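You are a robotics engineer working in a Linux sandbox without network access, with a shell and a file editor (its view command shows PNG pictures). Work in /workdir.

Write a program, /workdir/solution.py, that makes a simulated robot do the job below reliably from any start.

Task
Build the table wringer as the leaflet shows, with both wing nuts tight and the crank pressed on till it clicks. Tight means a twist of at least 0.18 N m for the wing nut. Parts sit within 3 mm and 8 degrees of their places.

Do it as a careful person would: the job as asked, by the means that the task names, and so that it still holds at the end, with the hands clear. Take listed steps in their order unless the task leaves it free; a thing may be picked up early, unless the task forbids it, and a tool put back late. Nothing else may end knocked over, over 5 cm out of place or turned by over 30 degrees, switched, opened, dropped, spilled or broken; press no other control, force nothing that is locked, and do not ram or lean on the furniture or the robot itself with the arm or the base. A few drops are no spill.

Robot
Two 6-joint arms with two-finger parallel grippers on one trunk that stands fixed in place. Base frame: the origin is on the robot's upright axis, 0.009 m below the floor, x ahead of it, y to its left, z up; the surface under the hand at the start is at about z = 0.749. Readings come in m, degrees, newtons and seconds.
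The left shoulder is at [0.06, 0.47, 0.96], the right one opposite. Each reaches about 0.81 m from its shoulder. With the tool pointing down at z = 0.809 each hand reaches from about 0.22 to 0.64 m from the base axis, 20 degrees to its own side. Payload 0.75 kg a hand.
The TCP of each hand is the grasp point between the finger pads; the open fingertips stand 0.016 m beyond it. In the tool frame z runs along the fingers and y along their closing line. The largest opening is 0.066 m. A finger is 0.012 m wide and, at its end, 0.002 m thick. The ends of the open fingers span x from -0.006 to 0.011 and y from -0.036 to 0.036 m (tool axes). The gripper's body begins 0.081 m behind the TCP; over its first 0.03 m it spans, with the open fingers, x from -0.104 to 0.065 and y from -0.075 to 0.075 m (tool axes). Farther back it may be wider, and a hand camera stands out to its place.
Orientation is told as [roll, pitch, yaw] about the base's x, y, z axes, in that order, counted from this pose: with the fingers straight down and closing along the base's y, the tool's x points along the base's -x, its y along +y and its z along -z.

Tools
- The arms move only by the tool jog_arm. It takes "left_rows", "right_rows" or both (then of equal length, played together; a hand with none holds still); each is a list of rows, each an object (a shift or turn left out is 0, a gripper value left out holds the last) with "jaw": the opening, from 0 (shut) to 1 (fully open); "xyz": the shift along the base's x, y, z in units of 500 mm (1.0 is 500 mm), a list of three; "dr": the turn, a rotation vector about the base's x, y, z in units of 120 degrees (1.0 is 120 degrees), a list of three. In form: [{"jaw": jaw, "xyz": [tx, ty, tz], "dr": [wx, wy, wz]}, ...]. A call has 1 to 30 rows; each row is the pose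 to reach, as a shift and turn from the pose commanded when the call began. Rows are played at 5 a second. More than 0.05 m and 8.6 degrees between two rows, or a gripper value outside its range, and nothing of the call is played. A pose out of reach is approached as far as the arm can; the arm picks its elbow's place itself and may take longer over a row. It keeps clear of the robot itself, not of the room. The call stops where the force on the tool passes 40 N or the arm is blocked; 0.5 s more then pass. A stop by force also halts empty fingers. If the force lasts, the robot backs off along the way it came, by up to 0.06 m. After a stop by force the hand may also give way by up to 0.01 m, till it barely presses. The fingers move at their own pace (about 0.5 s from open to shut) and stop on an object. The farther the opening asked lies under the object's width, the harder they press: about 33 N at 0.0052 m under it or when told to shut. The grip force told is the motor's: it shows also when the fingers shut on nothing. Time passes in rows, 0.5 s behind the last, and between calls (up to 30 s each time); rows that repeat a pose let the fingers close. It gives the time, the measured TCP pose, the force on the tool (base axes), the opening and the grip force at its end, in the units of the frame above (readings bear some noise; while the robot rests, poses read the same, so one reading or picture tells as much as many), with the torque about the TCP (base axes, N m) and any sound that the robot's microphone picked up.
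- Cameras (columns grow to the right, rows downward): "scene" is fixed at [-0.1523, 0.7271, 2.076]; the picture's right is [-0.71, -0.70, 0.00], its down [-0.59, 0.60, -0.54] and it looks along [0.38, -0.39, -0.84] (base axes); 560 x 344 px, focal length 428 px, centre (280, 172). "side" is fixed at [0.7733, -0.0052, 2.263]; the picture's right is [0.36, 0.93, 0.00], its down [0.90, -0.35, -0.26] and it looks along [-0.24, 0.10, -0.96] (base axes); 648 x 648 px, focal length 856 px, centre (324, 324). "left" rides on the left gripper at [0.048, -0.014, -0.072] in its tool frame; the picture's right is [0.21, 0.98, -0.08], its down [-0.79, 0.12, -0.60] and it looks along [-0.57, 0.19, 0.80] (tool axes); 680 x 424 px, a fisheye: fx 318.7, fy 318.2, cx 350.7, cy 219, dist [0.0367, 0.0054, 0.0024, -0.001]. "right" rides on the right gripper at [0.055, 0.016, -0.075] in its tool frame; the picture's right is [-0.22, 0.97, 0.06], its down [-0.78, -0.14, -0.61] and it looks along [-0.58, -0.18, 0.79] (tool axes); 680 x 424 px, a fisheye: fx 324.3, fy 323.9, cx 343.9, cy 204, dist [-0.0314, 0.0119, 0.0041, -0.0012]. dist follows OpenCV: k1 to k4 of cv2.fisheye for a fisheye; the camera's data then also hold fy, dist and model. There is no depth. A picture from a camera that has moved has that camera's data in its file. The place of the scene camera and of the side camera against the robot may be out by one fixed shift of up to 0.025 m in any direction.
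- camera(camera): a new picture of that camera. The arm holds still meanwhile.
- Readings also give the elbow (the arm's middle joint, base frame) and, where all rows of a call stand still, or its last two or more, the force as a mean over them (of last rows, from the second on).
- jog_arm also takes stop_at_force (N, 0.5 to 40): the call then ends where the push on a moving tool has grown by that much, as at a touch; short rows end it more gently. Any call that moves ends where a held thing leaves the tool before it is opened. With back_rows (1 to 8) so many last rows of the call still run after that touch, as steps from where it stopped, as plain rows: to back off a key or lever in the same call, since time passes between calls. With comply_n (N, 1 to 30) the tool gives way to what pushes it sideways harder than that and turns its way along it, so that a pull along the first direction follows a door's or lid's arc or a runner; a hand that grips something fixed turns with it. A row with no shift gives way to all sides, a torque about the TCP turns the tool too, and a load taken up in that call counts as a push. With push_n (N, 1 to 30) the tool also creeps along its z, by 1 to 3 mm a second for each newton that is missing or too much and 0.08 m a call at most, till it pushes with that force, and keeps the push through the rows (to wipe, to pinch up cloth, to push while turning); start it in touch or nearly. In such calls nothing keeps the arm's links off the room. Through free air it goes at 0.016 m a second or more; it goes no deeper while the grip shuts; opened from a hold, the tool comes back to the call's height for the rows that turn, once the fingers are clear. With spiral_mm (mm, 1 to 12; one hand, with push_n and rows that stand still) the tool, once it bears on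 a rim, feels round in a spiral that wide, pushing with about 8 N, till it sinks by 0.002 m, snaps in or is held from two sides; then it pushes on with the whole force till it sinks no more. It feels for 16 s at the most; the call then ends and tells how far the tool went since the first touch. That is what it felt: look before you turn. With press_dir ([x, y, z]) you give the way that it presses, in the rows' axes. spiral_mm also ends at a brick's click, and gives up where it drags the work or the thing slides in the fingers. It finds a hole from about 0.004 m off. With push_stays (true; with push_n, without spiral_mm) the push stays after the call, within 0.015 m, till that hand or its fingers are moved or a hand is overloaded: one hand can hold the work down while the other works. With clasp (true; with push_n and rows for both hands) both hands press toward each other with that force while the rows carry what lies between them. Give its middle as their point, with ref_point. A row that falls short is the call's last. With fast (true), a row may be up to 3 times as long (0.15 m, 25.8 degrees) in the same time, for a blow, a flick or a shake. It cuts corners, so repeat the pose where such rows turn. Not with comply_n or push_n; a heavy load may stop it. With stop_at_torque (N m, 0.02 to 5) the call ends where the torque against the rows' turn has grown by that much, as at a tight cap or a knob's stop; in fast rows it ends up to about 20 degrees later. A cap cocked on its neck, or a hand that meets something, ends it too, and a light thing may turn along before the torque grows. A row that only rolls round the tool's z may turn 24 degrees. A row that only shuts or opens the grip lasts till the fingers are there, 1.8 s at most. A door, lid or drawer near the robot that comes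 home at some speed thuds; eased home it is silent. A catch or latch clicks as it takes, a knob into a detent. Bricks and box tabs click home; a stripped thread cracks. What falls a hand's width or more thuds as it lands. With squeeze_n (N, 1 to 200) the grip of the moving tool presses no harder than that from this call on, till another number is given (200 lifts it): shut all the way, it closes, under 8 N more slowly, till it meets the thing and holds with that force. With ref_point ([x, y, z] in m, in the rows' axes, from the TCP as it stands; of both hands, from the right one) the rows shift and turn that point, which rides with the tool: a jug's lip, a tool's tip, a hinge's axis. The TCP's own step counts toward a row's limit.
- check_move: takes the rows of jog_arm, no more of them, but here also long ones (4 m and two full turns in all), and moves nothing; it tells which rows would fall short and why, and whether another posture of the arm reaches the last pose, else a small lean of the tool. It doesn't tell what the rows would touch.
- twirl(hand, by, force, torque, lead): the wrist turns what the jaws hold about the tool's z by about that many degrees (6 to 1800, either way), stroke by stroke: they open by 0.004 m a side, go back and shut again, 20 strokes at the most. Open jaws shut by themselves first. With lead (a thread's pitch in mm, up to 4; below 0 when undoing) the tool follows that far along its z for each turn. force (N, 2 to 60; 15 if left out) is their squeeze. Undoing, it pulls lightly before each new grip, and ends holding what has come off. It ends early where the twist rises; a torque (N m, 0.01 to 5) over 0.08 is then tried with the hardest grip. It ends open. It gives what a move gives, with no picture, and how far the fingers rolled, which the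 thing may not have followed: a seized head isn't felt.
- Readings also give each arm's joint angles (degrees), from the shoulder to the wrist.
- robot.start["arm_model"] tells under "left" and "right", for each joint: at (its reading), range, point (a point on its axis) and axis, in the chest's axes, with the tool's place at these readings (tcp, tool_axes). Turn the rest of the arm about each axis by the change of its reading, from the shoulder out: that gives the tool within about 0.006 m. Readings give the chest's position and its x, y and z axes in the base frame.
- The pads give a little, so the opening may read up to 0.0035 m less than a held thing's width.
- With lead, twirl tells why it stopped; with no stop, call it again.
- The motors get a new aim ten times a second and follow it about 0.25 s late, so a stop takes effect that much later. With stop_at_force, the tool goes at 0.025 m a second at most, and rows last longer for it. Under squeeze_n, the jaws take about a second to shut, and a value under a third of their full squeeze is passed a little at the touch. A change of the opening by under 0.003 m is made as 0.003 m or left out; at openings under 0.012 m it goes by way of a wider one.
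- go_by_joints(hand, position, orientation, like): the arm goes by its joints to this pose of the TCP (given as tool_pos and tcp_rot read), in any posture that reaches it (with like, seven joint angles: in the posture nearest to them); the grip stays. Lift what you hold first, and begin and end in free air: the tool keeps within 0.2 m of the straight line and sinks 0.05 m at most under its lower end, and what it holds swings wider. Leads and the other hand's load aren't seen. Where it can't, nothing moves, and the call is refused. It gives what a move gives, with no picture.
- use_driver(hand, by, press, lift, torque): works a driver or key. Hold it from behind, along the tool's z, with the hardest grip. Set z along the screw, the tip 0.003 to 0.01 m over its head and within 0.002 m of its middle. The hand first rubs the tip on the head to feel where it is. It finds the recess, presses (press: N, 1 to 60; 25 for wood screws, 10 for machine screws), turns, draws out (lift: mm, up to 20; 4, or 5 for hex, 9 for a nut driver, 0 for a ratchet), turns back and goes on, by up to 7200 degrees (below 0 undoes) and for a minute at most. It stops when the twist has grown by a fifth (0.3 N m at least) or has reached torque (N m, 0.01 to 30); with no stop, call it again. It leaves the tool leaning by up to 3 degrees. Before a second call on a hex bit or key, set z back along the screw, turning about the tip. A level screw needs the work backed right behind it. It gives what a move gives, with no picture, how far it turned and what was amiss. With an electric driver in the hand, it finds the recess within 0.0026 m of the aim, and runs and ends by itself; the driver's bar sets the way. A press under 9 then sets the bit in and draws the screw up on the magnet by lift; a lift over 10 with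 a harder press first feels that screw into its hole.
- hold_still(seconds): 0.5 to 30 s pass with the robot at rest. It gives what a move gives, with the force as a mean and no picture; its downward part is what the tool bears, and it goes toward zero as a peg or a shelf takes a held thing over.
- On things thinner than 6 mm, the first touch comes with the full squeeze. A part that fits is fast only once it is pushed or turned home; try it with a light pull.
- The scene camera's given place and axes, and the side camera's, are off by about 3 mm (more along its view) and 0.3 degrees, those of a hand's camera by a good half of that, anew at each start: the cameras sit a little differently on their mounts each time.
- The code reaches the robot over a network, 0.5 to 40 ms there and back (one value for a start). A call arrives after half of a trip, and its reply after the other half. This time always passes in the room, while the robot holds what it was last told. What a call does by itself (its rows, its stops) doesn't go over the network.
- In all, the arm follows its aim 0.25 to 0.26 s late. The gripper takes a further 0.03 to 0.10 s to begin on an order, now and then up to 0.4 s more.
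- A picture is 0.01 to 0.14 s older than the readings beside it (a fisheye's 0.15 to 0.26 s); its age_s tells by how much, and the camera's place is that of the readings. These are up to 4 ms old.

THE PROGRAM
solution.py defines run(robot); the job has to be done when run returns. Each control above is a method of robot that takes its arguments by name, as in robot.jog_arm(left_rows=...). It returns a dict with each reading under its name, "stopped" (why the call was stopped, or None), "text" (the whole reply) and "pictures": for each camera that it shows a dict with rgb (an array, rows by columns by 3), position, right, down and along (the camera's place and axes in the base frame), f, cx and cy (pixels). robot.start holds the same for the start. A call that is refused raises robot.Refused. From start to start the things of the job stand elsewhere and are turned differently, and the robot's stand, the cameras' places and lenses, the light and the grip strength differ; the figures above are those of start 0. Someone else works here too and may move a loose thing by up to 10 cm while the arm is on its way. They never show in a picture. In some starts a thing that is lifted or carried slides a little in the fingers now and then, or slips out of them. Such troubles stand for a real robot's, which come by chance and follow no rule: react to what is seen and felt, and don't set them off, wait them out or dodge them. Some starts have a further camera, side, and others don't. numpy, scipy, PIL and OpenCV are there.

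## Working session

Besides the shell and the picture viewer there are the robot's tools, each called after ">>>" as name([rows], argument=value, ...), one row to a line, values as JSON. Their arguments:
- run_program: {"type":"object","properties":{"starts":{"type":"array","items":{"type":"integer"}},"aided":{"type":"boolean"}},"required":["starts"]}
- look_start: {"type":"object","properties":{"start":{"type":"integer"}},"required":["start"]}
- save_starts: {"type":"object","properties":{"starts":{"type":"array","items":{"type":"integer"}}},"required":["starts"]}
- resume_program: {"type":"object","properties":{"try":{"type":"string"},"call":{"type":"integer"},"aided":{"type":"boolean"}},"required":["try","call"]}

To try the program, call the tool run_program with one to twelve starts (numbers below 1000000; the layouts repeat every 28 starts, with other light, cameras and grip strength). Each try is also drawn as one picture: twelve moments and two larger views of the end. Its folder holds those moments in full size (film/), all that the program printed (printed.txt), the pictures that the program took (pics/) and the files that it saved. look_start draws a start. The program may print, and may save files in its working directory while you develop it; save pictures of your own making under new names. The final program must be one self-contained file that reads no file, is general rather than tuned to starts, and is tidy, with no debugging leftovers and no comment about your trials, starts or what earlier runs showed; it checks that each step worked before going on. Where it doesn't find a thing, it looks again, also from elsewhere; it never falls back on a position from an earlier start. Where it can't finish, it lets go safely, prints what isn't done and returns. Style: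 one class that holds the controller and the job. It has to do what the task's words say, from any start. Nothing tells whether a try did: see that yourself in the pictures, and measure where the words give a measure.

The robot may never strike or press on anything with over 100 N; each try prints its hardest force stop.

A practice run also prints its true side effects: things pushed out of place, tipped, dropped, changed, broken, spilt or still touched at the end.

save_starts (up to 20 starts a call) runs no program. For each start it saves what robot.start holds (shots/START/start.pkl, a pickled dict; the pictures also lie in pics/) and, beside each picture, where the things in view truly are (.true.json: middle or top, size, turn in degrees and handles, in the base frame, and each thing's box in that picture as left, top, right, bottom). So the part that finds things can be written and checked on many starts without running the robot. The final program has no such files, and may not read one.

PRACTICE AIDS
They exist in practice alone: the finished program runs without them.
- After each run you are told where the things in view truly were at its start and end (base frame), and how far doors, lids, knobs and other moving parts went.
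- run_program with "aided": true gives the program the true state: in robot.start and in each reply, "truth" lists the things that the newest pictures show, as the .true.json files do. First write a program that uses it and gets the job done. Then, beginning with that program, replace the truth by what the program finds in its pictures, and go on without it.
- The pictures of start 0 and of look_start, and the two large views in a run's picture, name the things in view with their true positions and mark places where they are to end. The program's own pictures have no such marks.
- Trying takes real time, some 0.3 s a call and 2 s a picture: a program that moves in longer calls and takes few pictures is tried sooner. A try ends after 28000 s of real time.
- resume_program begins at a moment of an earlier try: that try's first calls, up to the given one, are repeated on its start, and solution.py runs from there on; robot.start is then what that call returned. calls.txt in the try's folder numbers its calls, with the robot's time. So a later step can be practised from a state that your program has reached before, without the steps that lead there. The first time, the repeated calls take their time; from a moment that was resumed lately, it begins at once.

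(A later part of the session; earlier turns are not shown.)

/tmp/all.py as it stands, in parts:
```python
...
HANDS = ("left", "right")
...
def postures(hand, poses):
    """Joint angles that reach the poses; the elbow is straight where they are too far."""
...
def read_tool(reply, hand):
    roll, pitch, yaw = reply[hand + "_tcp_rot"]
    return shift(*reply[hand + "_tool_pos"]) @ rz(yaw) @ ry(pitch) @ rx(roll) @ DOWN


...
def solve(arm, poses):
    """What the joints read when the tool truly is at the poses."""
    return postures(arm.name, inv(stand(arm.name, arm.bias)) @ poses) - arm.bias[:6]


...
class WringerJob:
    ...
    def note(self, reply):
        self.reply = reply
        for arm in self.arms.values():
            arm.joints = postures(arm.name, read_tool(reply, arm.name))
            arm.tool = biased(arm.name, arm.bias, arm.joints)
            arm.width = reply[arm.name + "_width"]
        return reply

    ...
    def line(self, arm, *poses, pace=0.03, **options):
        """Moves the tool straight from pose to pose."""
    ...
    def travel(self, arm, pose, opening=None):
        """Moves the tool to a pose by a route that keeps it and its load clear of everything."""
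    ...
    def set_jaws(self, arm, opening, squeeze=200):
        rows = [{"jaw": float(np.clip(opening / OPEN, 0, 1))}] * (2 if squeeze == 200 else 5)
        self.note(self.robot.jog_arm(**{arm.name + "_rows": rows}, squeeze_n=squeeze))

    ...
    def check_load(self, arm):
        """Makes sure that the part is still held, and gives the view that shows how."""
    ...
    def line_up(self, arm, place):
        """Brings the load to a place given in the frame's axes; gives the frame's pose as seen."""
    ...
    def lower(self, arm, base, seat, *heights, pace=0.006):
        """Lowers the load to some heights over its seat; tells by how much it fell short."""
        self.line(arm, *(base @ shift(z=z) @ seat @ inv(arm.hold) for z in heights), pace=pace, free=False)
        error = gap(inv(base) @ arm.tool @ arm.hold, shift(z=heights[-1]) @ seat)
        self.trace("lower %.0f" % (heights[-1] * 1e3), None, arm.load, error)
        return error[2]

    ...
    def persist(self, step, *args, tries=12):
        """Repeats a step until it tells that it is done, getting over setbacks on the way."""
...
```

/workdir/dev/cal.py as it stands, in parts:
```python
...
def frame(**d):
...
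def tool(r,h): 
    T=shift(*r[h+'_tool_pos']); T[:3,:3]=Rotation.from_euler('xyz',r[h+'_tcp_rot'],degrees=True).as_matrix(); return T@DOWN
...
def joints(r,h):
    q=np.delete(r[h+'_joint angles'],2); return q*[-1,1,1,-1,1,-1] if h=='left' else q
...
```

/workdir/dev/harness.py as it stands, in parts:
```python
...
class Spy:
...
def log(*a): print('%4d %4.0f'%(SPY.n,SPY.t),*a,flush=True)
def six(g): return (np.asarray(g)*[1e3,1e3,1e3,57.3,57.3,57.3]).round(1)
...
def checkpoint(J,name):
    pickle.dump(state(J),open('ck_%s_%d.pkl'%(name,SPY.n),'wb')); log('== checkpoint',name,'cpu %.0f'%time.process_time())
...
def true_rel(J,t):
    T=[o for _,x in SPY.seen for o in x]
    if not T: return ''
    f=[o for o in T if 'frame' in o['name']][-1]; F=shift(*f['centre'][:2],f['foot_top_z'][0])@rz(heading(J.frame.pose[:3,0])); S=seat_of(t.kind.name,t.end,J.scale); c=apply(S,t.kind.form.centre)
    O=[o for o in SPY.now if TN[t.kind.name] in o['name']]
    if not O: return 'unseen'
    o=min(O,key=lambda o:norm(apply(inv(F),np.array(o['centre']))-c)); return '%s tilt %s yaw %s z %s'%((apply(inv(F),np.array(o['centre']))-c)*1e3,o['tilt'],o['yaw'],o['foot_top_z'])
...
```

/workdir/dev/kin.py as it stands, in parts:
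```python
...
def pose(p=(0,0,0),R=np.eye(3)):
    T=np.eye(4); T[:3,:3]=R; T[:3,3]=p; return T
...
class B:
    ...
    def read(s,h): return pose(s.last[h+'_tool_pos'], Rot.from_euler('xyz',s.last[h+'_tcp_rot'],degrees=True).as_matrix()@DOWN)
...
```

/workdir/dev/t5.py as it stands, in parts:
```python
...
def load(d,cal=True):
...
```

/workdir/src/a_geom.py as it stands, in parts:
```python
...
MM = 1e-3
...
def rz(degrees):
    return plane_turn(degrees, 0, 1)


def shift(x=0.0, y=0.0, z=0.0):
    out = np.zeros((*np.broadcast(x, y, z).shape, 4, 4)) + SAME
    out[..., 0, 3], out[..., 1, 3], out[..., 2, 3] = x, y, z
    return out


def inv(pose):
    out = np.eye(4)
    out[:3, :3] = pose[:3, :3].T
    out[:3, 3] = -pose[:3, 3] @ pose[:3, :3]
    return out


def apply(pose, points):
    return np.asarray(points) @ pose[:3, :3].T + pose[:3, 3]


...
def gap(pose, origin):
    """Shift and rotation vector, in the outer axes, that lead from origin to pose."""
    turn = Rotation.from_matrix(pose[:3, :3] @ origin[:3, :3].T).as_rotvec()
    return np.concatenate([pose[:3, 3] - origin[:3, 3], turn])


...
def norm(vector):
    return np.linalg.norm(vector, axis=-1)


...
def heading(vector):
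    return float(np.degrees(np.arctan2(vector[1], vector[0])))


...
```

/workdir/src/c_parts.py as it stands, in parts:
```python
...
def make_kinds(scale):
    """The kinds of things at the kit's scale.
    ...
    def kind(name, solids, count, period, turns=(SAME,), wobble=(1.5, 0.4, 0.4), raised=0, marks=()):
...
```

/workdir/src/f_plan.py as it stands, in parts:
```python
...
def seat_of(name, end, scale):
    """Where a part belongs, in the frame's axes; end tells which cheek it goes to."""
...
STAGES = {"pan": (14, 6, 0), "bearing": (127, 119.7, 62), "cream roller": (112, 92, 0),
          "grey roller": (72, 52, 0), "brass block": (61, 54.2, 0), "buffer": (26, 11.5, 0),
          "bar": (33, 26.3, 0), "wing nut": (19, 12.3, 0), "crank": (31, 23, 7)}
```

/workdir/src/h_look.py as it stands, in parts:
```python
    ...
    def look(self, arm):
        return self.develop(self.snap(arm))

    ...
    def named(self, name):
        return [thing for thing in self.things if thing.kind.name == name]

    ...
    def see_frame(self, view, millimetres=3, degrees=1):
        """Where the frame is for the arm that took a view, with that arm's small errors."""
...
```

```bash
cd /workdir; cat dev/harness.py; cat src/d_arm.py; grep -n "^def \|^[A-Z_]* = " src/a_geom.py src/b_shape.py src/e_see.py src/f_find.py src/f_tow.py
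```

```text
import sys,pickle,traceback,os,copy
np.set_printoptions(suppress=True,linewidth=220,precision=1)
class Spy:
    def __init__(s,r): s.r=r; s.n=0; s.start=r.start; s.Refused=r.Refused; s.truth={}; s.last=r.start; s.seen=[]; s.t=r.start.get('time_s',0); s.keep(r.start)
    def keep(s,o):
        if o.get('truth'): s.now=o['truth']; s.seen.append((s.n,o['truth']))
    def __getattr__(s,name):
        f=getattr(s.r,name)
        def g(**k):
            s.n+=1; o=f(**k); s.keep(o); s.last=o; s.t=o.get('time_s',s.t)
            if o.get('stopped'): log('  STOP',name,o['stopped'])
            for l in o.get('text','').split('\n'):
                if any(w in l for w in('sound','hear','click','thud','crack','microph')) or (name=='twirl' or 'push_n' in k) and not l.startswith(('left_','right_','chest','time')): log('  TEXT',l)
            return o
        return g
def log(*a): print('%4d %4.0f'%(SPY.n,SPY.t),*a,flush=True)
def six(g): return (np.asarray(g)*[1e3,1e3,1e3,57.3,57.3,57.3]).round(1)
def state(J): return {k:v for k,v in J.__dict__.items() if k not in('robot','reply')}
def checkpoint(J,name):
    pickle.dump(state(J),open('ck_%s_%d.pkl'%(name,SPY.n),'wb')); log('== checkpoint',name,'cpu %.0f'%time.process_time())
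def raw(v): return Record(hand=v.hand,lens=v.lens,joints=v.joints,rgb=v.rgb,width=v.width,n=getattr(v,'n',0))
VIEWS=[]
_snap=WringerJob.snap
def snap(J,arm):
    v=_snap(J,arm); v.n=SPY.n; r=raw(v); r.rgb=None; r.things=[(t.kind.name,t.pose) for t in J.things]; r.hold=getattr(arm,'hold',None) if arm.load else None; r.load=arm.load and arm.load.kind.name; r.bias=arm.bias; VIEWS.append(r); return v
WringerJob.snap=snap
def trace(J,what,view,thing,x):
    if what=='setback': log('SETBACK',x); return
    n=thing.kind.name[:5]
    if what=='width': return
    if what=='leg':
        T=thing.pose@x.twin@x.grip.pose; log('LEG',n,x.arm.name,'cost %.1f'%x.cost,'at',middle(thing)*1e3,'tilt %.0f'%angle(T[:3,2],[0,0,-1]),'odd' if not x.grip.width else 'seat' if x.stop is None else x.stop[:3,3]*1e3); return
    if view is None: log(' ',what,n,six(x),true_rel(J,thing) if what=='SEAT' else ''); return
    a=J.arms[view.hand]; old=a.tool@a.hold if what=='load' else thing.pose; new=nearest_twin(thing.kind,x.pose,old); B=inv(a.tool@TIP)
    log(' ',what,n,'s%.0f w%.0f n%d'%(x.score*100,x.weakest*100,x.count),six(gap(B@new@inv(old)@inv(B),SAME) if what=='load' else gap(new,old)),'dw %.1f'%((a.width-a.grip.width)*1e3) if what=='load' else '')
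    z=2; im=cv2.resize((255*(view.rgb[...,::-1]/255.)**.8).astype(np.uint8),None,fx=z,fy=z,interpolation=cv2.INTER_CUBIC) if getattr(view,'im',None) is None else view.im; view.im=im
    for p in edges_in(view,thing.kind.form,x.pose,J.bodies(thing),2.5).pixels: cv2.circle(im,tuple(np.round((p+.5)*z-.5).astype(int).tolist()),1,(255,255,0) if what=='frame' else (255,0,255),-1)
    cv2.imwrite('v%04d.jpg'%view.n,im,[1,80])
WringerJob.trace=trace
_follow=WringerJob.follow; MOVES=open('moves.txt','w')
def follow(J,arm,path,*a,**k):
    q=arm.joints; r=_follow(J,arm,path,*a,**k); T=biased(arm.name,arm.bias,path[-1]); B=inv(rz(path[-1][0]))
    print(SPY.n,sys._getframe(1).f_code.co_name,sys._getframe(2).f_code.co_name,len(path),'dq',path[-1]-q,'eq',arm.joints-path[-1],'err',six(gap(B@arm.tool,B@T)),'sag',arm.sag,file=MOVES,flush=True); return r
WringerJob.follow=follow
TN={'frame':'frame','leaflet':'leaflet','bar':'top bar','pan':'drip','grey roller':'grey top','cream roller':'cream','rest':'rest','crank':'crank','buffer':'buffer','brass block':'brass','wing nut':'nut','bearing':'bearing'}
def true_rel(J,t):
    T=[o for _,x in SPY.seen for o in x]
    if not T: return ''
    f=[o for o in T if 'frame' in o['name']][-1]; F=shift(*f['centre'][:2],f['foot_top_z'][0])@rz(heading(J.frame.pose[:3,0])); S=seat_of(t.kind.name,t.end,J.scale); c=apply(S,t.kind.form.centre)
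    O=[o for o in SPY.now if TN[t.kind.name] in o['name']]
    if not O: return 'unseen'
    o=min(O,key=lambda o:norm(apply(inv(F),np.array(o['centre']))-c)); return '%s tilt %s yaw %s z %s'%((apply(inv(F),np.array(o['centre']))-c)*1e3,o['tilt'],o['yaw'],o['foot_top_z'])
def run(robot):
    global SPY
    sys.stdout=open('out.txt','w'); SPY=Spy(robot); J=WringerJob(SPY)
    if robot.start.get('time_s',0)>0 or 'time_s' not in robot.start:
        import glob
        C=[pickle.load(open(f,'rb')) for f in RESUME]
        J.__dict__.update(min(C,key=lambda c:sum(norm(c['arms'][h].joints-J.arms[h].joints) for h in HANDS))); J.note(robot.start)
    try: main(J)
    except Exception: traceback.print_exc(file=sys.stdout)
    finally:
        checkpoint(J,'end'); pickle.dump((VIEWS,SPY.seen),open('views.pkl','wb')); sys.stdout.flush()

# ---------------------------------------------------------------- the arms

HANDS = ("left", "right")
SHOULDER = {"left": np.array([0.06, 0.47, 0.96]), "right": np.array([0.06, -0.47, 0.96])}
OUTWARD = {"left": 1, "right": -1}
UPPER_ARM, FOREARM, HAND, ELBOW_BEND = 0.3059, 0.3, 0.1997, 11.23
JOINT_LOW = np.array([-100.0, -95, 24, -120, 14, -168])
JOINT_HIGH = np.array([100.0, 66, 165, 120, 121, 168])
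OPEN = 66 * MM
PLAY = np.array([0.13, 0.65, 0.45, 0.22, 0.18, 0.12])   # degrees that friction holds a joint back
STIFFNESS = np.array([70, 330, 260, 77, 130, 8.0])      # N m for a radian


def forward(hand, joints):
    """Pose of the tool for six joint angles."""
    waist, shoulder, elbow, twist, pitch, roll = np.moveaxis(joints, -1, 0)
    return (shift(*SHOULDER[hand]) @ rz(waist) @ ry(shoulder + ELBOW_BEND) @ shift(z=UPPER_ARM)
            @ ry(elbow - ELBOW_BEND) @ shift(z=FOREARM) @ rz(twist) @ ry(pitch) @ rz(roll)
            @ shift(z=HAND))


def postures(hand, poses):
    """Joint angles that reach the poses; the elbow is straight where they are too far."""
    wrist = poses[..., :3, 3] - HAND * poses[..., :3, 2] - SHOULDER[hand]
    bend = np.arccos(np.clip((norm(wrist) ** 2 - UPPER_ARM ** 2 - FOREARM ** 2)
                             / (2 * UPPER_ARM * FOREARM), -1, 1))
    waist = np.arctan2(wrist[..., 1], wrist[..., 0])
    lean = (np.arctan2(norm(wrist[..., :2]), wrist[..., 2])
            - np.arctan2(FOREARM * np.sin(bend), UPPER_ARM + FOREARM * np.cos(bend)))
    cw, sw, cf, sf = np.cos(waist), np.sin(waist), np.cos(lean + bend), np.sin(lean + bend)
    forearm = np.stack([cw * cf, sw * cf, -sf, -sw, cw, 0 * cw, cw * sf, sw * sf, cf], -1)
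    m = forearm.reshape(*waist.shape, 3, 3) @ poses[..., :3, :3]
    joints = [waist, lean, bend, np.arctan2(m[..., 1, 2], m[..., 0, 2]),
              np.arccos(np.clip(m[..., 2, 2], -1, 1)), np.arctan2(m[..., 2, 1], -m[..., 2, 0])]
    return np.degrees(np.stack(joints, -1)) + [0, -ELBOW_BEND, ELBOW_BEND, 0, 0, 0]


def levers_of(hand, joints):
    """How far the fingertips move for a radian of each joint."""
    tips = (forward(hand, joints + np.vstack([np.zeros(6), np.eye(6) / 100])) @ TIP)[:, :3, 3]
    return (tips[1:] - tips[0]) / np.radians(0.01)


def leeway(joints):
    """Degrees left to the nearest joint limit."""
    return np.minimum(joints - JOINT_LOW, JOINT_HIGH - joints).min(-1)


def paced(hand, path, pace):
    """Postures along a path of postures, about pace apart, that start and end gently."""
    poses = forward(hand, path)
    steps = np.maximum(norm(np.diff(poses[:, :3, 3], axis=0)),
                       0.25 * norm(np.diff(poses[:, :3, :3], axis=0)).max(1))
    way = np.concatenate([[0], np.cumsum(steps + 1e-9)])
    count = int(np.ceil(way[-1] / pace + min(1.5, 2 * way[-1] / pace)))
    ramp = np.minimum(1, 0.3 + 0.4 * np.arange(count))
    marks = np.cumsum(np.minimum(ramp, ramp[::-1] ** 1.6))
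    return np.column_stack([np.interp(marks / marks[-1] * way[-1], way, q) for q in path.T])


def read_tool(reply, hand):
    roll, pitch, yaw = reply[hand + "_tcp_rot"]
    return shift(*reply[hand + "_tool_pos"]) @ rz(yaw) @ ry(pitch) @ rx(roll) @ DOWN


def polar(hand, azimuth, radius, height, tilt=0.0, roll=0.0):
    """A tool pose given round the hand's shoulder; tilt leans the fingers outward."""
    return (shift(*SHOULDER[hand][:2]) @ rz(azimuth) @ shift(radius, 0, height) @ ry(-tilt)
            @ rz(roll) @ DOWN)


# An arm's bias: six joint offsets and two tilts of its base in degrees, the base's shift in mm.
BIAS_SPREAD = np.array([1.5, 1.2, 1.2, 3, 2.5, 3, 0.6, 0.6, 4, 4, 3])


def stand(hand, bias):
    return (shift(*(SHOULDER[hand] + bias[8:] * MM)) @ rx(bias[6]) @ ry(bias[7])
            @ shift(*-SHOULDER[hand]))


def biased(hand, bias, joints):
    """Where the tool truly is when the joints read as given."""
    return stand(hand, bias) @ forward(hand, joints + bias[:6])


def solve(arm, poses):
    """What the joints read when the tool truly is at the poses."""
    return postures(arm.name, inv(stand(arm.name, arm.bias)) @ poses) - arm.bias[:6]


def adjust(sightings, start):
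    """Both arms' biases, the table's height and the kit's scale that best explain the sightings.

    Each sighting is the pose, in a hand's camera, of a thing that stood still at its anchor.
    """
    anchors = list({id(item.anchor): item.anchor for item in sightings}.values())

    def errors(x):
        places = {id(anchor): shift(a * MM, b * MM, x[22] * MM - anchor[2, 3]) @ anchor @ rz(c)
                  for anchor, (a, b, c) in zip(anchors, x[24:].reshape(-1, 3))}
        out = []
        for item in sightings:
            bias = x[:22].reshape(2, 11)[HANDS.index(item.hand)]
            seen = item.seen.copy()
            seen[:3, 3] *= x[23] / 100
            camera = biased(item.hand, bias, item.joints) @ item.mount
            out.append(item.weights @ gap(inv(camera) @ places[id(item.anchor)] @ inv(seen),
                                          np.eye(4)))
        return np.array(out), places[id(anchors[-1])]

    x = np.concatenate([start, np.zeros(3 * len(anchors))])
    usual = np.concatenate([np.zeros(22), [740, 100], np.zeros(3 * len(anchors))])
    firmness = np.concatenate([BIAS_SPREAD, BIAS_SPREAD, [10, 6], [100] * 3 * len(anchors)]) ** -2.0
    for width in (1000, 30, 12, 6, 4, 4, 4):
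        error = errors(x)[0]
        slopes = np.array([(errors(x + 1e-3 * e)[0] - error).ravel() / 1e-3 for e in np.eye(len(x))])
        pull = slopes * np.repeat(1 / (1 + (norm(error) / width) ** 2), 6)
        x = x - np.linalg.solve(pull @ slopes.T + np.diag(firmness),
                                pull @ error.ravel() + firmness * (x - usual))
    return x[:24], errors(x)[1], norm(errors(x)[0])

src/a_geom.py:12:MM = 1e-3
src/a_geom.py:13:SAME = np.eye(4)
src/a_geom.py:18:def spin(vector):
src/a_geom.py:25:def plane_turn(degrees, i, j):
src/a_geom.py:32:def rx(degrees):
src/a_geom.py:36:def ry(degrees):
src/a_geom.py:40:def rz(degrees):
src/a_geom.py:44:def shift(x=0.0, y=0.0, z=0.0):
src/a_geom.py:50:def inv(pose):
src/a_geom.py:57:def apply(pose, points):
src/a_geom.py:61:def apply_each(poses, points):
src/a_geom.py:65:def nudge(step):
src/a_geom.py:72:def gap(pose, origin):
src/a_geom.py:78:def moved(origin, step):
src/a_geom.py:85:def norm(vector):
src/a_geom.py:89:def unit(vector):
src/a_geom.py:94:def heading(vector):
src/a_geom.py:98:def wrap(degrees, period=360.0):
src/a_geom.py:102:def angle(a, b):
src/a_geom.py:108:def project(lens, points):
src/a_geom.py:121:def rays(lens, pixels):
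src/a_geom.py:135:def camera_of(picture):
src/b_shape.py:3:def solid(corners, paint, lines=(), cones=()):
src/b_shape.py:10:def loft(low, high, paint):
src/b_shape.py:17:def prism(polygon, axis, low, high, paint):
src/b_shape.py:22:def box(x0, x1, y0, y1, z0, z1, paint):
src/b_shape.py:26:def circle(centre, axis, radius, count):
src/b_shape.py:31:def lathe(origin, axis, profile, paint, bores=()):
src/b_shape.py:45:def shape(solids, scale, step=2.0):
src/b_shape.py:69:def cast(form, eye, directions):
src/b_shape.py:84:def cast_all(bodies, directions):
src/b_shape.py:93:def contour(form, eye):
src/b_shape.py:109:def outline(view, form, pose, others=(), spacing=3.0):
src/b_shape.py:136:def sample(image, pixels):
src/e_see.py:6:TINTS = {
src/e_see.py:18:FIELD_OF_VIEW = 62.0
src/e_see.py:21:def blur(image, width):
src/e_see.py:25:def colours(rgb, softness=1.0):
src/e_see.py:30:def table_tint(pictures):
src/e_see.py:40:def paint_odds(rgb, tint):
src/e_see.py:53:def clear_field(lens, size, mount, opening):
src/e_see.py:63:def odds_at(view, pixels, paints):
src/e_see.py:69:def support(view, edge, pixels, span):
src/e_see.py:87:DOUBT = np.array([{"wood": 0.6, "brass": 0.4, "steel": 0.3, "cream": 0.3, "white": 0.3,
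src/e_see.py:91:def nearest_edges(view, edge, reach):
src/e_see.py:105:def displaced(prior, steps, points):
src/e_see.py:112:def expect(form, pose, slack, axes=np.eye(4), about=None):
src/e_see.py:120:def stepped(prior, step):
src/e_see.py:124:def edges_in(view, form, pose, others, spacing=3.0):
src/e_see.py:129:def pixels_after(view, prior, edge, steps):
src/e_see.py:134:def hunt(view, prior, others=(), count=1200):
src/e_see.py:151:def fit(views, prior, others=(), step=np.zeros(6), reaches=(6, 3, 2)):
src/e_see.py:177:def track(view, prior, others=(), count=1200):
src/e_see.py:181:def probe_of(form, lie):
src/e_see.py:199:def likeness(views, points, paints):
src/e_see.py:210:def sweep(views, form, lie, spots, yaws, most):
src/e_see.py:229:def best_views(views, form, pose, others, count):
src/f_find.py:3:def lying(kind, pose, millimetres, degrees):
src/f_find.py:10:def nearest_twin(kind, pose, former):
src/f_find.py:15:def find_large(views, kind, lie, spots, yaws, others):
src/f_find.py:27:def marks_shown(view, kind, pose, others):
src/f_find.py:38:def mosaic(views, spots, others=()):
src/f_find.py:48:def find_table(views, centre, height):
src/f_find.py:71:TABLE_SIZE = np.array([0.7, 1.395])
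src/f_find.py:74:def within(points, plot, margin=0.035):
src/f_find.py:79:def tint_within(views, plot):
src/f_find.py:90:def find_clutter(views, spots, plot, others):
src/f_find.py:106:def unhidden(view, points, others):
src/f_find.py:117:def busy_spots(views, spots, plot, others):
src/f_find.py:141:def shading(form, pose, eye, beams):
src/f_find.py:150:def resemblance(view, kinds, lies, spot, others):
src/f_find.py:184:def identify(view, kinds, lies, spot, others):
src/f_tow.py:5:GYRATION = 0.168   # how far from its middle the frame's friction acts, at the nominal scale
src/f_tow.py:8:def towed(pose, post, targets, scale, steps=10):
src/f_tow.py:22:def remoteness(poses, scale, rollers):
src/f_tow.py:34:def plan_tow(arm, frame, kinds, scale, fixed, loose, plot, rollers):
```

```bash
cd /workdir; ls runs/019_start48 | grep -v "^v0" | head -40; ls runs/019_start48/film | tail -5; tail -25 runs/019_start48/out.txt | cut -c1-200
```

```text
calls.txt
ck_bar1_739.pkl
ck_bea-1_471.pkl
ck_bea1_451.pkl
ck_bra-1_599.pkl
ck_bra1_565.pkl
ck_buf-1_687.pkl
ck_buf1_669.pkl
ck_cre1_523.pkl
ck_end_760.pkl
ck_gre1_545.pkl
ck_map_68.pkl
ck_pan1_360.pkl
film
film.png
moves.txt
out.txt
pics
printed.txt
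solution.py
views.pkl
07_459s.png
08_634s.png
09_783s.png
10_914s.png
11_1051s.png
 739 1025   SEAT buffe [ 0.1 -0.4  0.8  0.2 -0.4  0. ] [ 0.7  1.3 -1.2] tilt 1 yaw 172.0 z [0.886, 0.905]
 739 1025 == checkpoint bar1 cpu 127
 739 1025 LEG bar left cost 0.2 at [392.3 404.6 739.7] tilt 15 seat
 741 1029   lying bar s50 w47 n155 [-0.4 -0.5  0.8  0.1  0.   0.1] 
 743 1031   lying bar s55 w52 n156 [-0.8  0.8  1.3  0.1 -0.  -0.1] 
 744 1032   grasp bar [ 1.  -0.  -0.1 -0.1  0.  -0.2] 
 747 1035   load bar s65 w47 n96 [ 0.1  0.   0.3  0.1 -0.6  0.1] dw -0.6
 749 1038   load bar s58 w44 n95 [-1.1  0.1 -0.   0.1  0.2 -0.1] dw -0.6
 749 1038   frame frame s48 w46 n88 [-0.5  1.3 -0.3  0.1  0.1 -0.4] 
 749 1038   lineup bar [-0.8 -0.9 11.1  0.1  0.5  0.9] 
 751 1040   load bar s61 w44 n89 [-0.4 -0.1 -0.3 -0.1  0.3 -0.1] dw -0.6
 751 1040   frame frame s44 w43 n84 [-0.2  0.2 -0.6  0.   0.  -0.3] 
 751 1040   lineup bar [-1.1 -0.6 -0.5  0.2  0.8  0.8] 
 752 1040   load bar s63 w48 n88 [-0.2  0.   0.  -0.1 -0.  -0. ] dw -0.6
 752 1040   frame frame s47 w43 n89 [ 0.   0.4 -0.2  0.   0.1 -0.3] 
 752 1040   lineup bar [-0.8 -0.9 -1.1  0.3  0.8  0.8] 
 753 1043   lower 16 bar [ 2.3 -1.  -1.1 -0.4 -0.2 -0.1] 
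 754 1044   lower -1 bar [ 2.3 -0.2  0.6 -0.2 -0.2  0.1] 
 758 1048   frame frame s58 w55 n162 [ 0.  -1.2 -0.6  0.  -0.2  0.1] 
 758 1048   seated bar s60 w55 n91 [-0.5 -0.8 -0.2  0.5 -0.3  0.2] 
 758 1048   SEAT bar [-0.4  0.3  0.4  0.3  0.4  0.1] [-0.9  0.4 -0.4] tilt 0 yaw -68.0 z [0.906, 0.919]
 760 1050   frame frame s40 w33 n179 [ 1.9 -1.4 -0.6  0.1 -0.1  0. ] 
 760 1050   seated bar s46 w39 n235 [ 1.9 -0.6 -0.4 -0.1  0.5  0. ] 
 760 1050   SEAT bar [-1.1  0.8  0.2 -0.6  0.  -0. ] [-0.9  0.4 -0.4] tilt 0 yaw -68.0 z [0.906, 0.919]
 760 1050 == checkpoint end cpu 130
```

View /workdir/runs/019_start48/film.png

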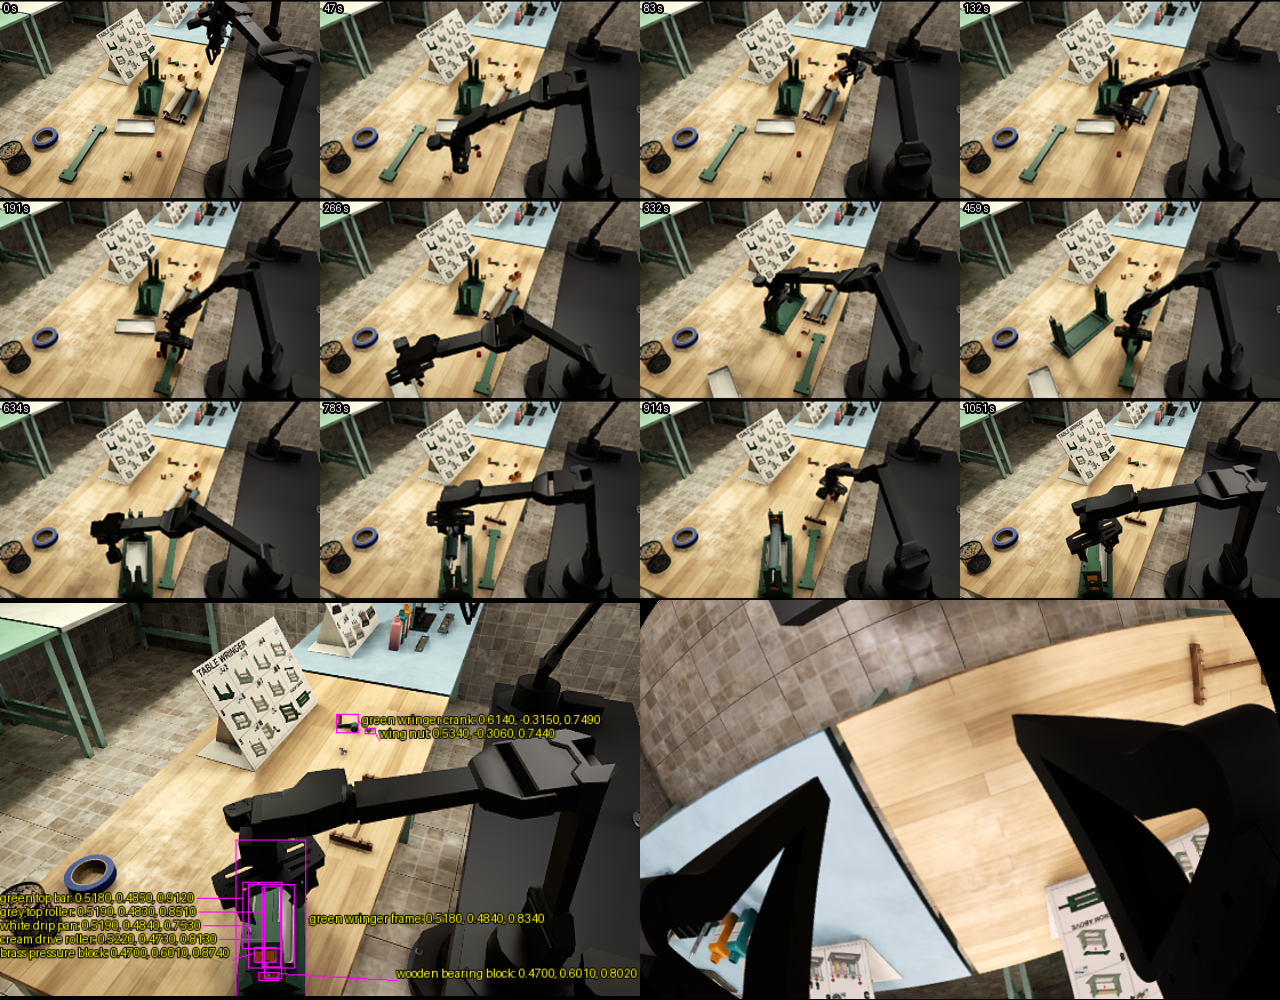

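```bash
cd /workdir; cat > dev/x4.py <<'EOF'
RESUME=['/workdir/runs/019_start48/ck_end_760.pkl']
def show(J,t,tag):
    a=J.arms['left']; r=J.reply
    log(tag,'j6 %.1f'%a.joints[5],'w %.1f'%(a.width*1e3),'F',r.get('left_ft_force'),'M',r.get('left_moment'),'tool',apply(inv(J.frame.pose@seat_of(t.kind.name,t.end,J.scale)),a.tool[:3,3])*1e3)
    v=J.look(a); log('   true',true_rel(J,t))
class Done(Exception): pass
def start_nut(self,arm,seat):
    thing=arm.load
    lined_up, entry, let_go = np.array(STAGES[thing.kind.name]) * self.scale * MM
    seats=seat@rz(np.arange(0,360,10)); q=solve(arm,self.frame.pose@seats@inv(arm.hold)); seat=seats[np.abs(q[:,5]+150).argmin()]
    self.travel(arm, self.frame.pose @ shift(z=lined_up + 0.012) @ seat @ inv(arm.hold))
    base=self.line_up(arm,shift(z=lined_up)@seat)
    log('hold',six(gap(arm.hold,inv(arm.grip.pose))),arm.hold[:3,3]*1e3)
    checkpoint(self,'nutup'); show(self,thing,'up')
    self.lower(arm,base,seat,entry+0.002,entry-0.006,pace=0.004); show(self,thing,'down')
    checkpoint(self,'nutdown')
    self.line(arm,*(base@shift(z=entry-0.006)@seat@rz(-a)@inv(arm.hold) for a in (100,200,300)),pace=0.05,free=False); show(self,thing,'turned')
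    checkpoint(self,'nutturned')
    for i in range(4):
        self.note(self.robot.twirl(hand='left',by=720,force=15,torque=0.3,lead=1)); log(self.reply['text']) if i==0 else 0; show(self,thing,'twirl')
    raise Done
WringerJob.start_nut=start_nut
def main(J):
    t=J.named('wing nut')[0]; t.end=1
    J.persist(J.fit_part,t)
EOF
dev/mk dev/harness.py dev/x4.py
```

```text
(no output)
```

>>> resume_program(try="019_start48", call=760, aided=true)

```text
start 48: the program crashed; ended at 1051 s after 0 calls; force stops 1, the hardest at 40 N; side effects: none; picture: runs/020_start48/film.png
truly, at the start (base frame, m): green wringer frame middle [0.625, 0.071, 0.834], turned -78.0 degrees; white drip pan middle [0.607, 0.304, 0.745], turned -162.0 degrees; wooden bearing block middle [0.528, 0.549, 0.746], turned -169.0 degrees; wooden bearing block middle [0.617, -0.125, 0.746], turned 109.0 degrees; brass pressure block middle [0.424, -0.209, 0.758], turned 139.0 degrees; brass pressure block middle [0.51, -0.143, 0.758], turned -35.0 degrees; red rubber buffer middle [0.447, 0.414, 0.746], turned -173.0 degrees; red rubber buffer middle [0.463, -0.323, 0.746], turned 8.0 degrees; cream drive roller middle [0.481, 0.07, 0.761], turned -7.0 degrees; grey top roller middle [0.403, 0.076, 0.761], turned 177.0 degrees; green top bar middle [0.753, 0.5, 0.743], turned -87.0 degrees; wing nut middle [0.534, -0.306, 0.744], turned -90.0 degrees; wing nut middle [0.577, -0.162, 0.744], turned 31.0 degrees; green wringer crank middle [0.614, -0.315, 0.749], turned 16.0 degrees; wooden roller rest middle [0.438, 0.075, 0.75], turned -93.0 degrees
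truly, at the end (base frame, m): green wringer frame middle [0.518, 0.484, 0.834], turned -68.0 degrees; white drip pan middle [0.519, 0.484, 0.753], turned -68.0 degrees; wooden bearing block middle [0.566, 0.366, 0.802], turned 112.0 degrees; wooden bearing block middle [0.47, 0.601, 0.802], turned -68.0 degrees; brass pressure block middle [0.566, 0.368, 0.874], turned 112.0 degrees; brass pressure block middle [0.47, 0.601, 0.874], turned -68.0 degrees; red rubber buffer middle [0.566, 0.368, 0.895], turned 123.0 degrees; red rubber buffer middle [0.471, 0.601, 0.895], turned 172.0 degrees; cream drive roller middle [0.522, 0.473, 0.813], turned -158.0 degrees; grey top roller middle [0.519, 0.483, 0.851], turned -158.0 degrees; green top bar middle [0.518, 0.485, 0.912], turned -68.0 degrees; wing nut middle [0.534, -0.306, 0.744], turned -90.0 degrees; wing nut middle [0.577, -0.162, 0.744], turned 31.0 degrees; green wringer crank middle [0.614, -0.315, 0.749], turned 16.0 degrees
Traceback (most recent call last):
  File "solution.py", line 2253, in run
    sys.stdout=open('out.txt','w'); SPY=Spy(robot); J=WringerJob(SPY)
                                                      ~~~~~~~~~~^^^^^
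  File "solution.py", line 1456, in __init__
    arm.mount = inv(read_tool(robot.start, hand)) @ camera_of(robot.start["pictures"][hand])[1]
                                                              ~~~~~~~~~~~~~~~~~~~~~~~^^^^^^
KeyError: 'right'
```

```bash
cd /workdir; python - <<'EOF'
s=open('dev/harness.py').read()
a=s.index("    sys.stdout=open('out.txt'"); b=s.index("    try: main(J)")
s=s[:a]+'''    sys.stdout=open('out.txt','w'); SPY=Spy(robot)
    if 'RESUME' in globals():
        J=WringerJob.__new__(WringerJob); J.robot=SPY; r=robot.start if 'left_tool_pos' in robot.start else SPY.hold_still(seconds=0.5)
        C=[(f,pickle.load(open(f,'rb'))) for f in RESUME]
        f,c=min(C,key=lambda c:sum(norm(c[1]['arms'][h].joints-postures(h,read_tool(r,h))) for h in HANDS)); J.__dict__.update(c); J.note(r); SPY.n+=int(f[:-4].split('_')[-1]); log('resumed',f)
        if hasattr(J,'kinds'):
            J.kinds=make_kinds(J.scale)
            for t in J.things:
                if t.kind.name in STAGES or t is J.frame: t.kind=J.kinds[t.kind.name]; t.grudges=0
        if 'fixup' in globals(): fixup(J)
    else: J=WringerJob(SPY)
'''+s[b:]
open('dev/harness.py','w').write(s)
EOF
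dev/mk dev/harness.py dev/x4.py; tail -3 runs/019_start48/calls.txt | cut -c1-200
```

```text
758 1048.6 s camera
759 1050.5 s jog_arm
760 1050.7 s camera
```

>>> resume_program(try="019_start48", call=760, aided=true)

```text
start 48: the program ran to its end; ended at 1293 s after 55 calls; force stops 0; side effects: the hand isn't clear of wringer bar; picture: runs/021_start48/film.png
truly, at the start (base frame, m): green wringer frame middle [0.625, 0.071, 0.834], turned -78.0 degrees; white drip pan middle [0.607, 0.304, 0.745], turned -162.0 degrees; wooden bearing block middle [0.528, 0.549, 0.746], turned -169.0 degrees; wooden bearing block middle [0.617, -0.125, 0.746], turned 109.0 degrees; brass pressure block middle [0.424, -0.209, 0.758], turned 139.0 degrees; brass pressure block middle [0.51, -0.143, 0.758], turned -35.0 degrees; red rubber buffer middle [0.447, 0.414, 0.746], turned -173.0 degrees; red rubber buffer middle [0.463, -0.323, 0.746], turned 8.0 degrees; cream drive roller middle [0.481, 0.07, 0.761], turned -7.0 degrees; grey top roller middle [0.403, 0.076, 0.761], turned 177.0 degrees; green top bar middle [0.753, 0.5, 0.743], turned -87.0 degrees; wing nut middle [0.534, -0.306, 0.744], turned -90.0 degrees; wing nut middle [0.577, -0.162, 0.744], turned 31.0 degrees; green wringer crank middle [0.614, -0.315, 0.749], turned 16.0 degrees; wooden roller rest middle [0.438, 0.075, 0.75], turned -93.0 degrees
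truly, at the end (base frame, m): green wringer frame middle [0.518, 0.484, 0.834], turned -68.0 degrees; white drip pan middle [0.519, 0.484, 0.753], turned -68.0 degrees; wooden bearing block middle [0.565, 0.366, 0.802], turned 112.0 degrees; wooden bearing block middle [0.47, 0.601, 0.802], turned -68.0 degrees; brass pressure block middle [0.566, 0.368, 0.874], turned 112.0 degrees; brass pressure block middle [0.471, 0.601, 0.874], turned -68.0 degrees; cream drive roller middle [0.522, 0.472, 0.813], turned -158.0 degrees; grey top roller middle [0.519, 0.483, 0.851], turned -158.0 degrees; green top bar middle [0.518, 0.483, 0.912], turned -68.0 degrees; wing nut middle [0.584, 0.375, 0.934], turned 47.0 degrees; wing nut middle [0.577, -0.162, 0.744], turned 31.0 degrees; green wringer crank middle [0.614, -0.315, 0.749], turned 16.0 degrees; wooden roller rest middle [0.434, 0.076, 0.75], turned -93.0 degrees; masking tape middle [0.957, 0.507, 0.749], turned -137.0 degrees
```

```bash
cd /workdir; cut -c1-260 runs/021_start48/out.txt
```

```text
 760 1051 resumed /workdir/runs/019_start48/ck_end_760.pkl
 760 1051 LEG wing  right cost 0.9 at [ 534.8 -307.4  739.1] tilt 10 odd
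 763 1057   lying wing  s26 w25 n74 [-4.4  3.2  4.8  2.2 -0.2  0. ] 
 765 1059   lying wing  s29 w29 n63 [-0.  -0.7  1.   1.2 -0.1 -0.4] 
 766 1060   grasp wing  [ 1.1 -0.4  0.6  0.1 -0.1  0. ] 
 771 1069   down wing  [ 1.3  1.4  1.9  0.1 -0.1 -0.1] 
 773 1071 LEG wing  right cost 10.6 at [ 484.7 -323.5  741.9] tilt 43 [382.8  63.  736.9]
 775 1076   lying wing  s24 w23 n99 [-4.  -1.7  2.7  2.3  4.5 -8.1] 
 777 1077   lying wing  s23 w22 n103 [ 0.8  0.3 -0.6 -0.5  0.  -1.1] 
 778 1079   grasp wing  [ 0.7 -0.3  0.9 -0.1  0.1  0. ] 
 781 1082   load wing  s25 w23 n86 [-0.2 -0.1 -0.2  0.  -0.2  0.4] dw -1.4
 783 1088   load wing  s21 w22 n89 [ 0.3 -0.2  0.1  0.1 -1.  -0.1] dw -1.4
 785 1091   down wing  [ 0.1 -0.5  2.  -0.1 -0.2 -0.2] 
 787 1094 LEG wing  left cost 0.2 at [382.8  63.  745.6] tilt 0 seat
 790 1102   lying wing  s25 w23 n93 [ 0.8  1.3  0.1  1.9 -1.  -0.7] 
 792 1104   lying wing  s25 w25 n101 [-0.1  0.2  0.4 -1.6 -1.6 -0.6] 
 793 1105   grasp wing  [ 0.4  0.6 -0.2  0.  -0.1 -0.1] 
 796 1108   load wing  s25 w24 n89 [-0.  -0.1 -0.7  0.2  0.3 -0.1] dw -1.4
 799 1116   load wing  s25 w25 n86 [-0.1 -0.   0.   0.1 -0.1  0.2] dw -1.4
 799 1116   frame frame s58 w54 n154 [-1.1 -0.3 -0.2 -0.1  0.1 -0.1] 
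 799 1116   lineup wing  [ 0.9  0.8 10.1 -0.1  0.1  0. ] 
 801 1118   load wing  s26 w27 n86 [ 0.2 -0.  -0.2  0.  -0.1 -0. ] dw -1.4
 801 1118   frame frame s60 w57 n152 [-1.3 -0.2  0.1  0.   0.2 -0.1] 
 801 1118   lineup wing  [ 0.   0.   0.  -0.1  0.   0. ] 
 801 1118 hold [-0.4 -0.2 -1.3  0.3  0.1  0. ] [ 2.1 -0.2 24.8]
 801 1118 == checkpoint nutup cpu 7
 801 1118 up j6 -145.4 w 32.4 F [10.1, -1.2, 0.5] M [-0.05, 0.1, 0.0] tool [-1.6 -1.6 42.4]
 802 1118    true [ 0.  -1.3 16.2] tilt 3 yaw 138.0 z [0.935, 0.955]
 803 1121   lower 6 wing  [-0.4  0.2  2.7  0.2 -0.1  0.1] 
 803 1121 down j6 -145.9 w 32.4 F [0.8, 1.0, 6.1] M [-0.1, 0.13, -0.02] tool [-2.1 -1.7 32.7]
 804 1121    true [-0.9 -0.9  6.2] tilt 0 yaw 138.0 z [0.925, 0.945]
 804 1121 == checkpoint nutdown cpu 7
 806 1129 turned j6 153.4 w 32.4 F [0.4, 0.5, 1.3] M [-0.06, -0.17, 0.04] tool [-0.4 -3.  32.3]
 807 1129    true [-0.9 -0.9  5.2] tilt 0 yaw -161.0 z [0.924, 0.944]
 807 1129 == checkpoint nutturned cpu 7
 808 1147   STOP twirl the grip shut on nothing
 808 1147   TEXT stops so far: 9, the hardest at 40 N
 808 1147   TEXT fingers rolled: 0.0
 808 1147   TEXT strokes: 0
 808 1147   TEXT stopped: the grip shut on nothing
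 808 1147 time_s: 1146.8
left_tool_pos: [0.5827, 0.3738, 0.9452]
left_tcp_rot: [2.8, -3.7, -110.4]
left_ft_force: [-6.1, 0.3, -0.4]
left_mean force: [-4.56, 0.57, 0.0]
left_moment: [-0.05, -0.18, -0.01]
left_width: 0.0137
left_grasp_force: 12.5
left_joint angles: [8.9, 36.2, 0.0, 58.1, 4.1, 83.7, -101.9]
left_elbow: [0.2828, 0.435, 1.1668]
right_tool_pos: [0.3, -0.4845, 1.0814]
right_tcp_rot: [2.5, 3.5, -7.1]
right_ft_force: [4.2, -0.1, 1.0]
right_mean force: [3.6, -0.08, 1.45]
right_moment: [-0.06, -0.15, 0.02]
right_width: 0.0659
right_grasp_force: 0.0
right_joint angles: [-5.6, -20.1, 0.0, 106.6, 2.6, 96.9, 1.8]
right_elbow: [0.013, -0.465, 1.262]
chest position: [-0.0, -0.0001, 0.96]
chest axes: [[1.0, 0.0, -0.0001], [0.0, 1.0, 0.0], [0.0001, 0.0, 1.0]]
stops so far: 9, the hardest at 40 N
fingers rolled: 0.0
strokes: 0
stopped: the grip shut on nothing
 808 1147 twirl j6 101.8 w 13.7 F [-6.1, 0.3, -0.4] M [-0.05, -0.18, -0.01] tool [ 0.5 -2.3 25.4]
 809 1147    true [-0.9 -0.9  5.2] tilt 0 yaw -169.0 z [0.924, 0.944]
 810 1188   STOP twirl the arm has no room for the strokes
 810 1188   TEXT stops so far: 9, the hardest at 40 N
 810 1188   TEXT fingers rolled: 74.0
 810 1188   TEXT strokes: 4
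 810 1188   TEXT stopped: the arm has no room for the strokes
 810 1188 twirl j6 175.2 w 14.0 F [-3.1, 1.6, -0.5] M [-0.14, -0.15, 0.01] tool [-1.1 -2.9 20.5]
 811 1188    true [-0.9 -0.9  5.2] tilt 0 yaw 113.0 z [0.924, 0.944]
 812 1219   STOP twirl the arm has no room for the strokes
 812 1219   TEXT stops so far: 9, the hardest at 40 N
 812 1219   TEXT fingers rolled: 28.0
 812 1219   TEXT strokes: 3
 812 1219   TEXT stopped: the arm has no room for the strokes
 812 1219 twirl j6 175.4 w 13.3 F [2.1, 0.6, 0.4] M [0.04, 0.13, -0.01] tool [-1.9 -4.9 20.6]
 813 1219    true [-0.9 -0.9  5.2] tilt 0 yaw 83.0 z [0.924, 0.944]
 814 1293   TEXT stops so far: 9, the hardest at 40 N
 814 1293   TEXT fingers rolled: 41.0
 814 1293   TEXT strokes: 3
 814 1293 twirl j6 130.7 w 65.9 F [1.5, -1.0, -0.3] M [-0.03, -0.11, 0.01] tool [ 1.6 -6.6 15.5]
 815 1293    true [-0.9 -0.9  5.2] tilt 0 yaw 47.0 z [0.924, 0.944]
Traceback (most recent call last):
  File "solution.py", line 2264, in run
    try: main(J)
         ~~~~^^^
  File "solution.py", line 2292, in main
    J.persist(J.fit_part,t)
    ~~~~~~~~~^^^^^^^^^^^^^^
  File "solution.py", line 2162, in persist
    if step(*args):
       ~~~~^^^^^^^
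  File "solution.py", line 2189, in fit_part
    if not self.advance(thing):
           ~~~~~~~~~~~~^^^^^^^
  File "solution.py", line 2091, in advance
    fit_in(arm, seats[efforts[leg.choice].argmin()])
    ~~~~~~^^^^^^^^^^^^^^^^^^^^^^^^^^^^^^^^^^^^^^^^^^
  File "solution.py", line 2288, in start_nut
    raise Done
<run_path>.Done
 815 1293 == checkpoint end cpu 7
```

```bash
cd /workdir; cat > dev/x4.py <<'EOF'
RESUME=['/workdir/runs/021_start48/ck_nutturned_806.pkl','/workdir/runs/021_start48/ck_nutturned_807.pkl']
RESUME=[f for f in RESUME if os.path.exists(f)]
def show(J,t,tag,look=True):
    a=J.arms['left']; r=J.reply
    log(tag,'j6 %.1f lag %.2f'%(a.joints[5],postures('left',a.command)[5]-a.joints[5]),'w %.1f'%(a.width*1e3),'F',r.get('left_ft_force'),'M',r.get('left_moment'),'Mz %.3f'%(np.array(r['left_moment'])@read_tool(r,'left')[:3,2]),'tool',apply(inv(J.frame.pose@seat_of(t.kind.name,t.end,J.scale)),a.tool[:3,3])*1e3)
    return -(np.array(r['left_moment'])@read_tool(r,'left')[:3,2])
def main(J):
    arm=J.arms['left']; t=arm.load; g=arm.grip.pose
    for k in range(24):
        base=J.see_frame(J.check_load(arm)); rel=inv(base@seat_of('wing nut',t.end,J.scale))@t.pose
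        log('NUT',rel[:3,3]*1e3,'yaw %.1f'%heading(rel[:3,0]),'   true',true_rel(J,t)); checkpoint(J,'s')
        P=shift(*t.pose[:3,3])@rz(heading(t.pose[:3,0]))
        J.set_jaws(arm,arm.grip.opening)
        J.line(arm,*(P@rz(a)@g for a in (90,180)),pace=0.1); 
        J.set_jaws(arm,0); show(J,t,'shut'); arm.hold=inv(g)
        step=180 if rel[2,3]>0.0025 else 20
        for a in range(180-step,-1,-step):
            J.line(arm,*[P@rz(90)@g]*(step>90),P@rz(a)@g,pace=0.1,free=False)
            m=show(J,t,'turn')
            if m>0.1: break
        if m>0.1: break
    checkpoint(J,'snug')
    for b in range(3,60,3):
        J.line(arm,P@rz(a-b)@g,pace=0.1,free=False); show(J,t,'tight')
    J.look(arm); log(true_rel(J,t))
EOF
dev/mk dev/harness.py dev/x4.py
```

```text
(no output)
```

>>> resume_program(try="021_start48", call=807, aided=true)

```text
start 48: the program ran to its end; ended at 1240 s after 65 calls; force stops 0; side effects: wringer nut is still touched; picture: runs/022_start48/film.png
truly, at the start (base frame, m): green wringer frame middle [0.625, 0.071, 0.834], turned -78.0 degrees; white drip pan middle [0.607, 0.304, 0.745], turned -162.0 degrees; wooden bearing block middle [0.528, 0.549, 0.746], turned -169.0 degrees; wooden bearing block middle [0.617, -0.125, 0.746], turned 109.0 degrees; brass pressure block middle [0.424, -0.209, 0.758], turned 139.0 degrees; brass pressure block middle [0.51, -0.143, 0.758], turned -35.0 degrees; red rubber buffer middle [0.447, 0.414, 0.746], turned -173.0 degrees; red rubber buffer middle [0.463, -0.323, 0.746], turned 8.0 degrees; cream drive roller middle [0.481, 0.07, 0.761], turned -7.0 degrees; grey top roller middle [0.403, 0.076, 0.761], turned 177.0 degrees; green top bar middle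 [0.753, 0.5, 0.743], turned -87.0 degrees; wing nut middle [0.534, -0.306, 0.744], turned -90.0 degrees; wing nut middle [0.577, -0.162, 0.744], turned 31.0 degrees; green wringer crank middle [0.614, -0.315, 0.749], turned 16.0 degrees; wooden roller rest middle [0.438, 0.075, 0.75], turned -93.0 degrees
truly, at the end (base frame, m): green wringer frame middle [0.518, 0.484, 0.834], turned -68.0 degrees; white drip pan middle [0.519, 0.484, 0.753], turned -68.0 degrees; wooden bearing block middle [0.565, 0.366, 0.802], turned 112.0 degrees; wooden bearing block middle [0.47, 0.601, 0.802], turned -68.0 degrees; brass pressure block middle [0.566, 0.368, 0.874], turned 112.0 degrees; brass pressure block middle [0.47, 0.601, 0.874], turned -68.0 degrees; red rubber buffer middle [0.469, 0.601, 0.895], turned 172.0 degrees; cream drive roller middle [0.522, 0.472, 0.813], turned -158.0 degrees; grey top roller middle [0.519, 0.483, 0.851], turned -158.0 degrees; green top bar middle [0.518, 0.485, 0.912], turned -68.0 degrees; wing nut middle [0.584, 0.375, 0.929], turned -87.0 degrees; wing nut middle [0.577, -0.162, 0.744], turned 31.0 degrees; green wringer crank middle [0.614, -0.315, 0.749], turned 16.0 degrees; wooden roller rest middle [0.434, 0.076, 0.75], turned -93.0 degrees; masking tape middle [0.957, 0.507, 0.749], turned -137.0 degrees
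```

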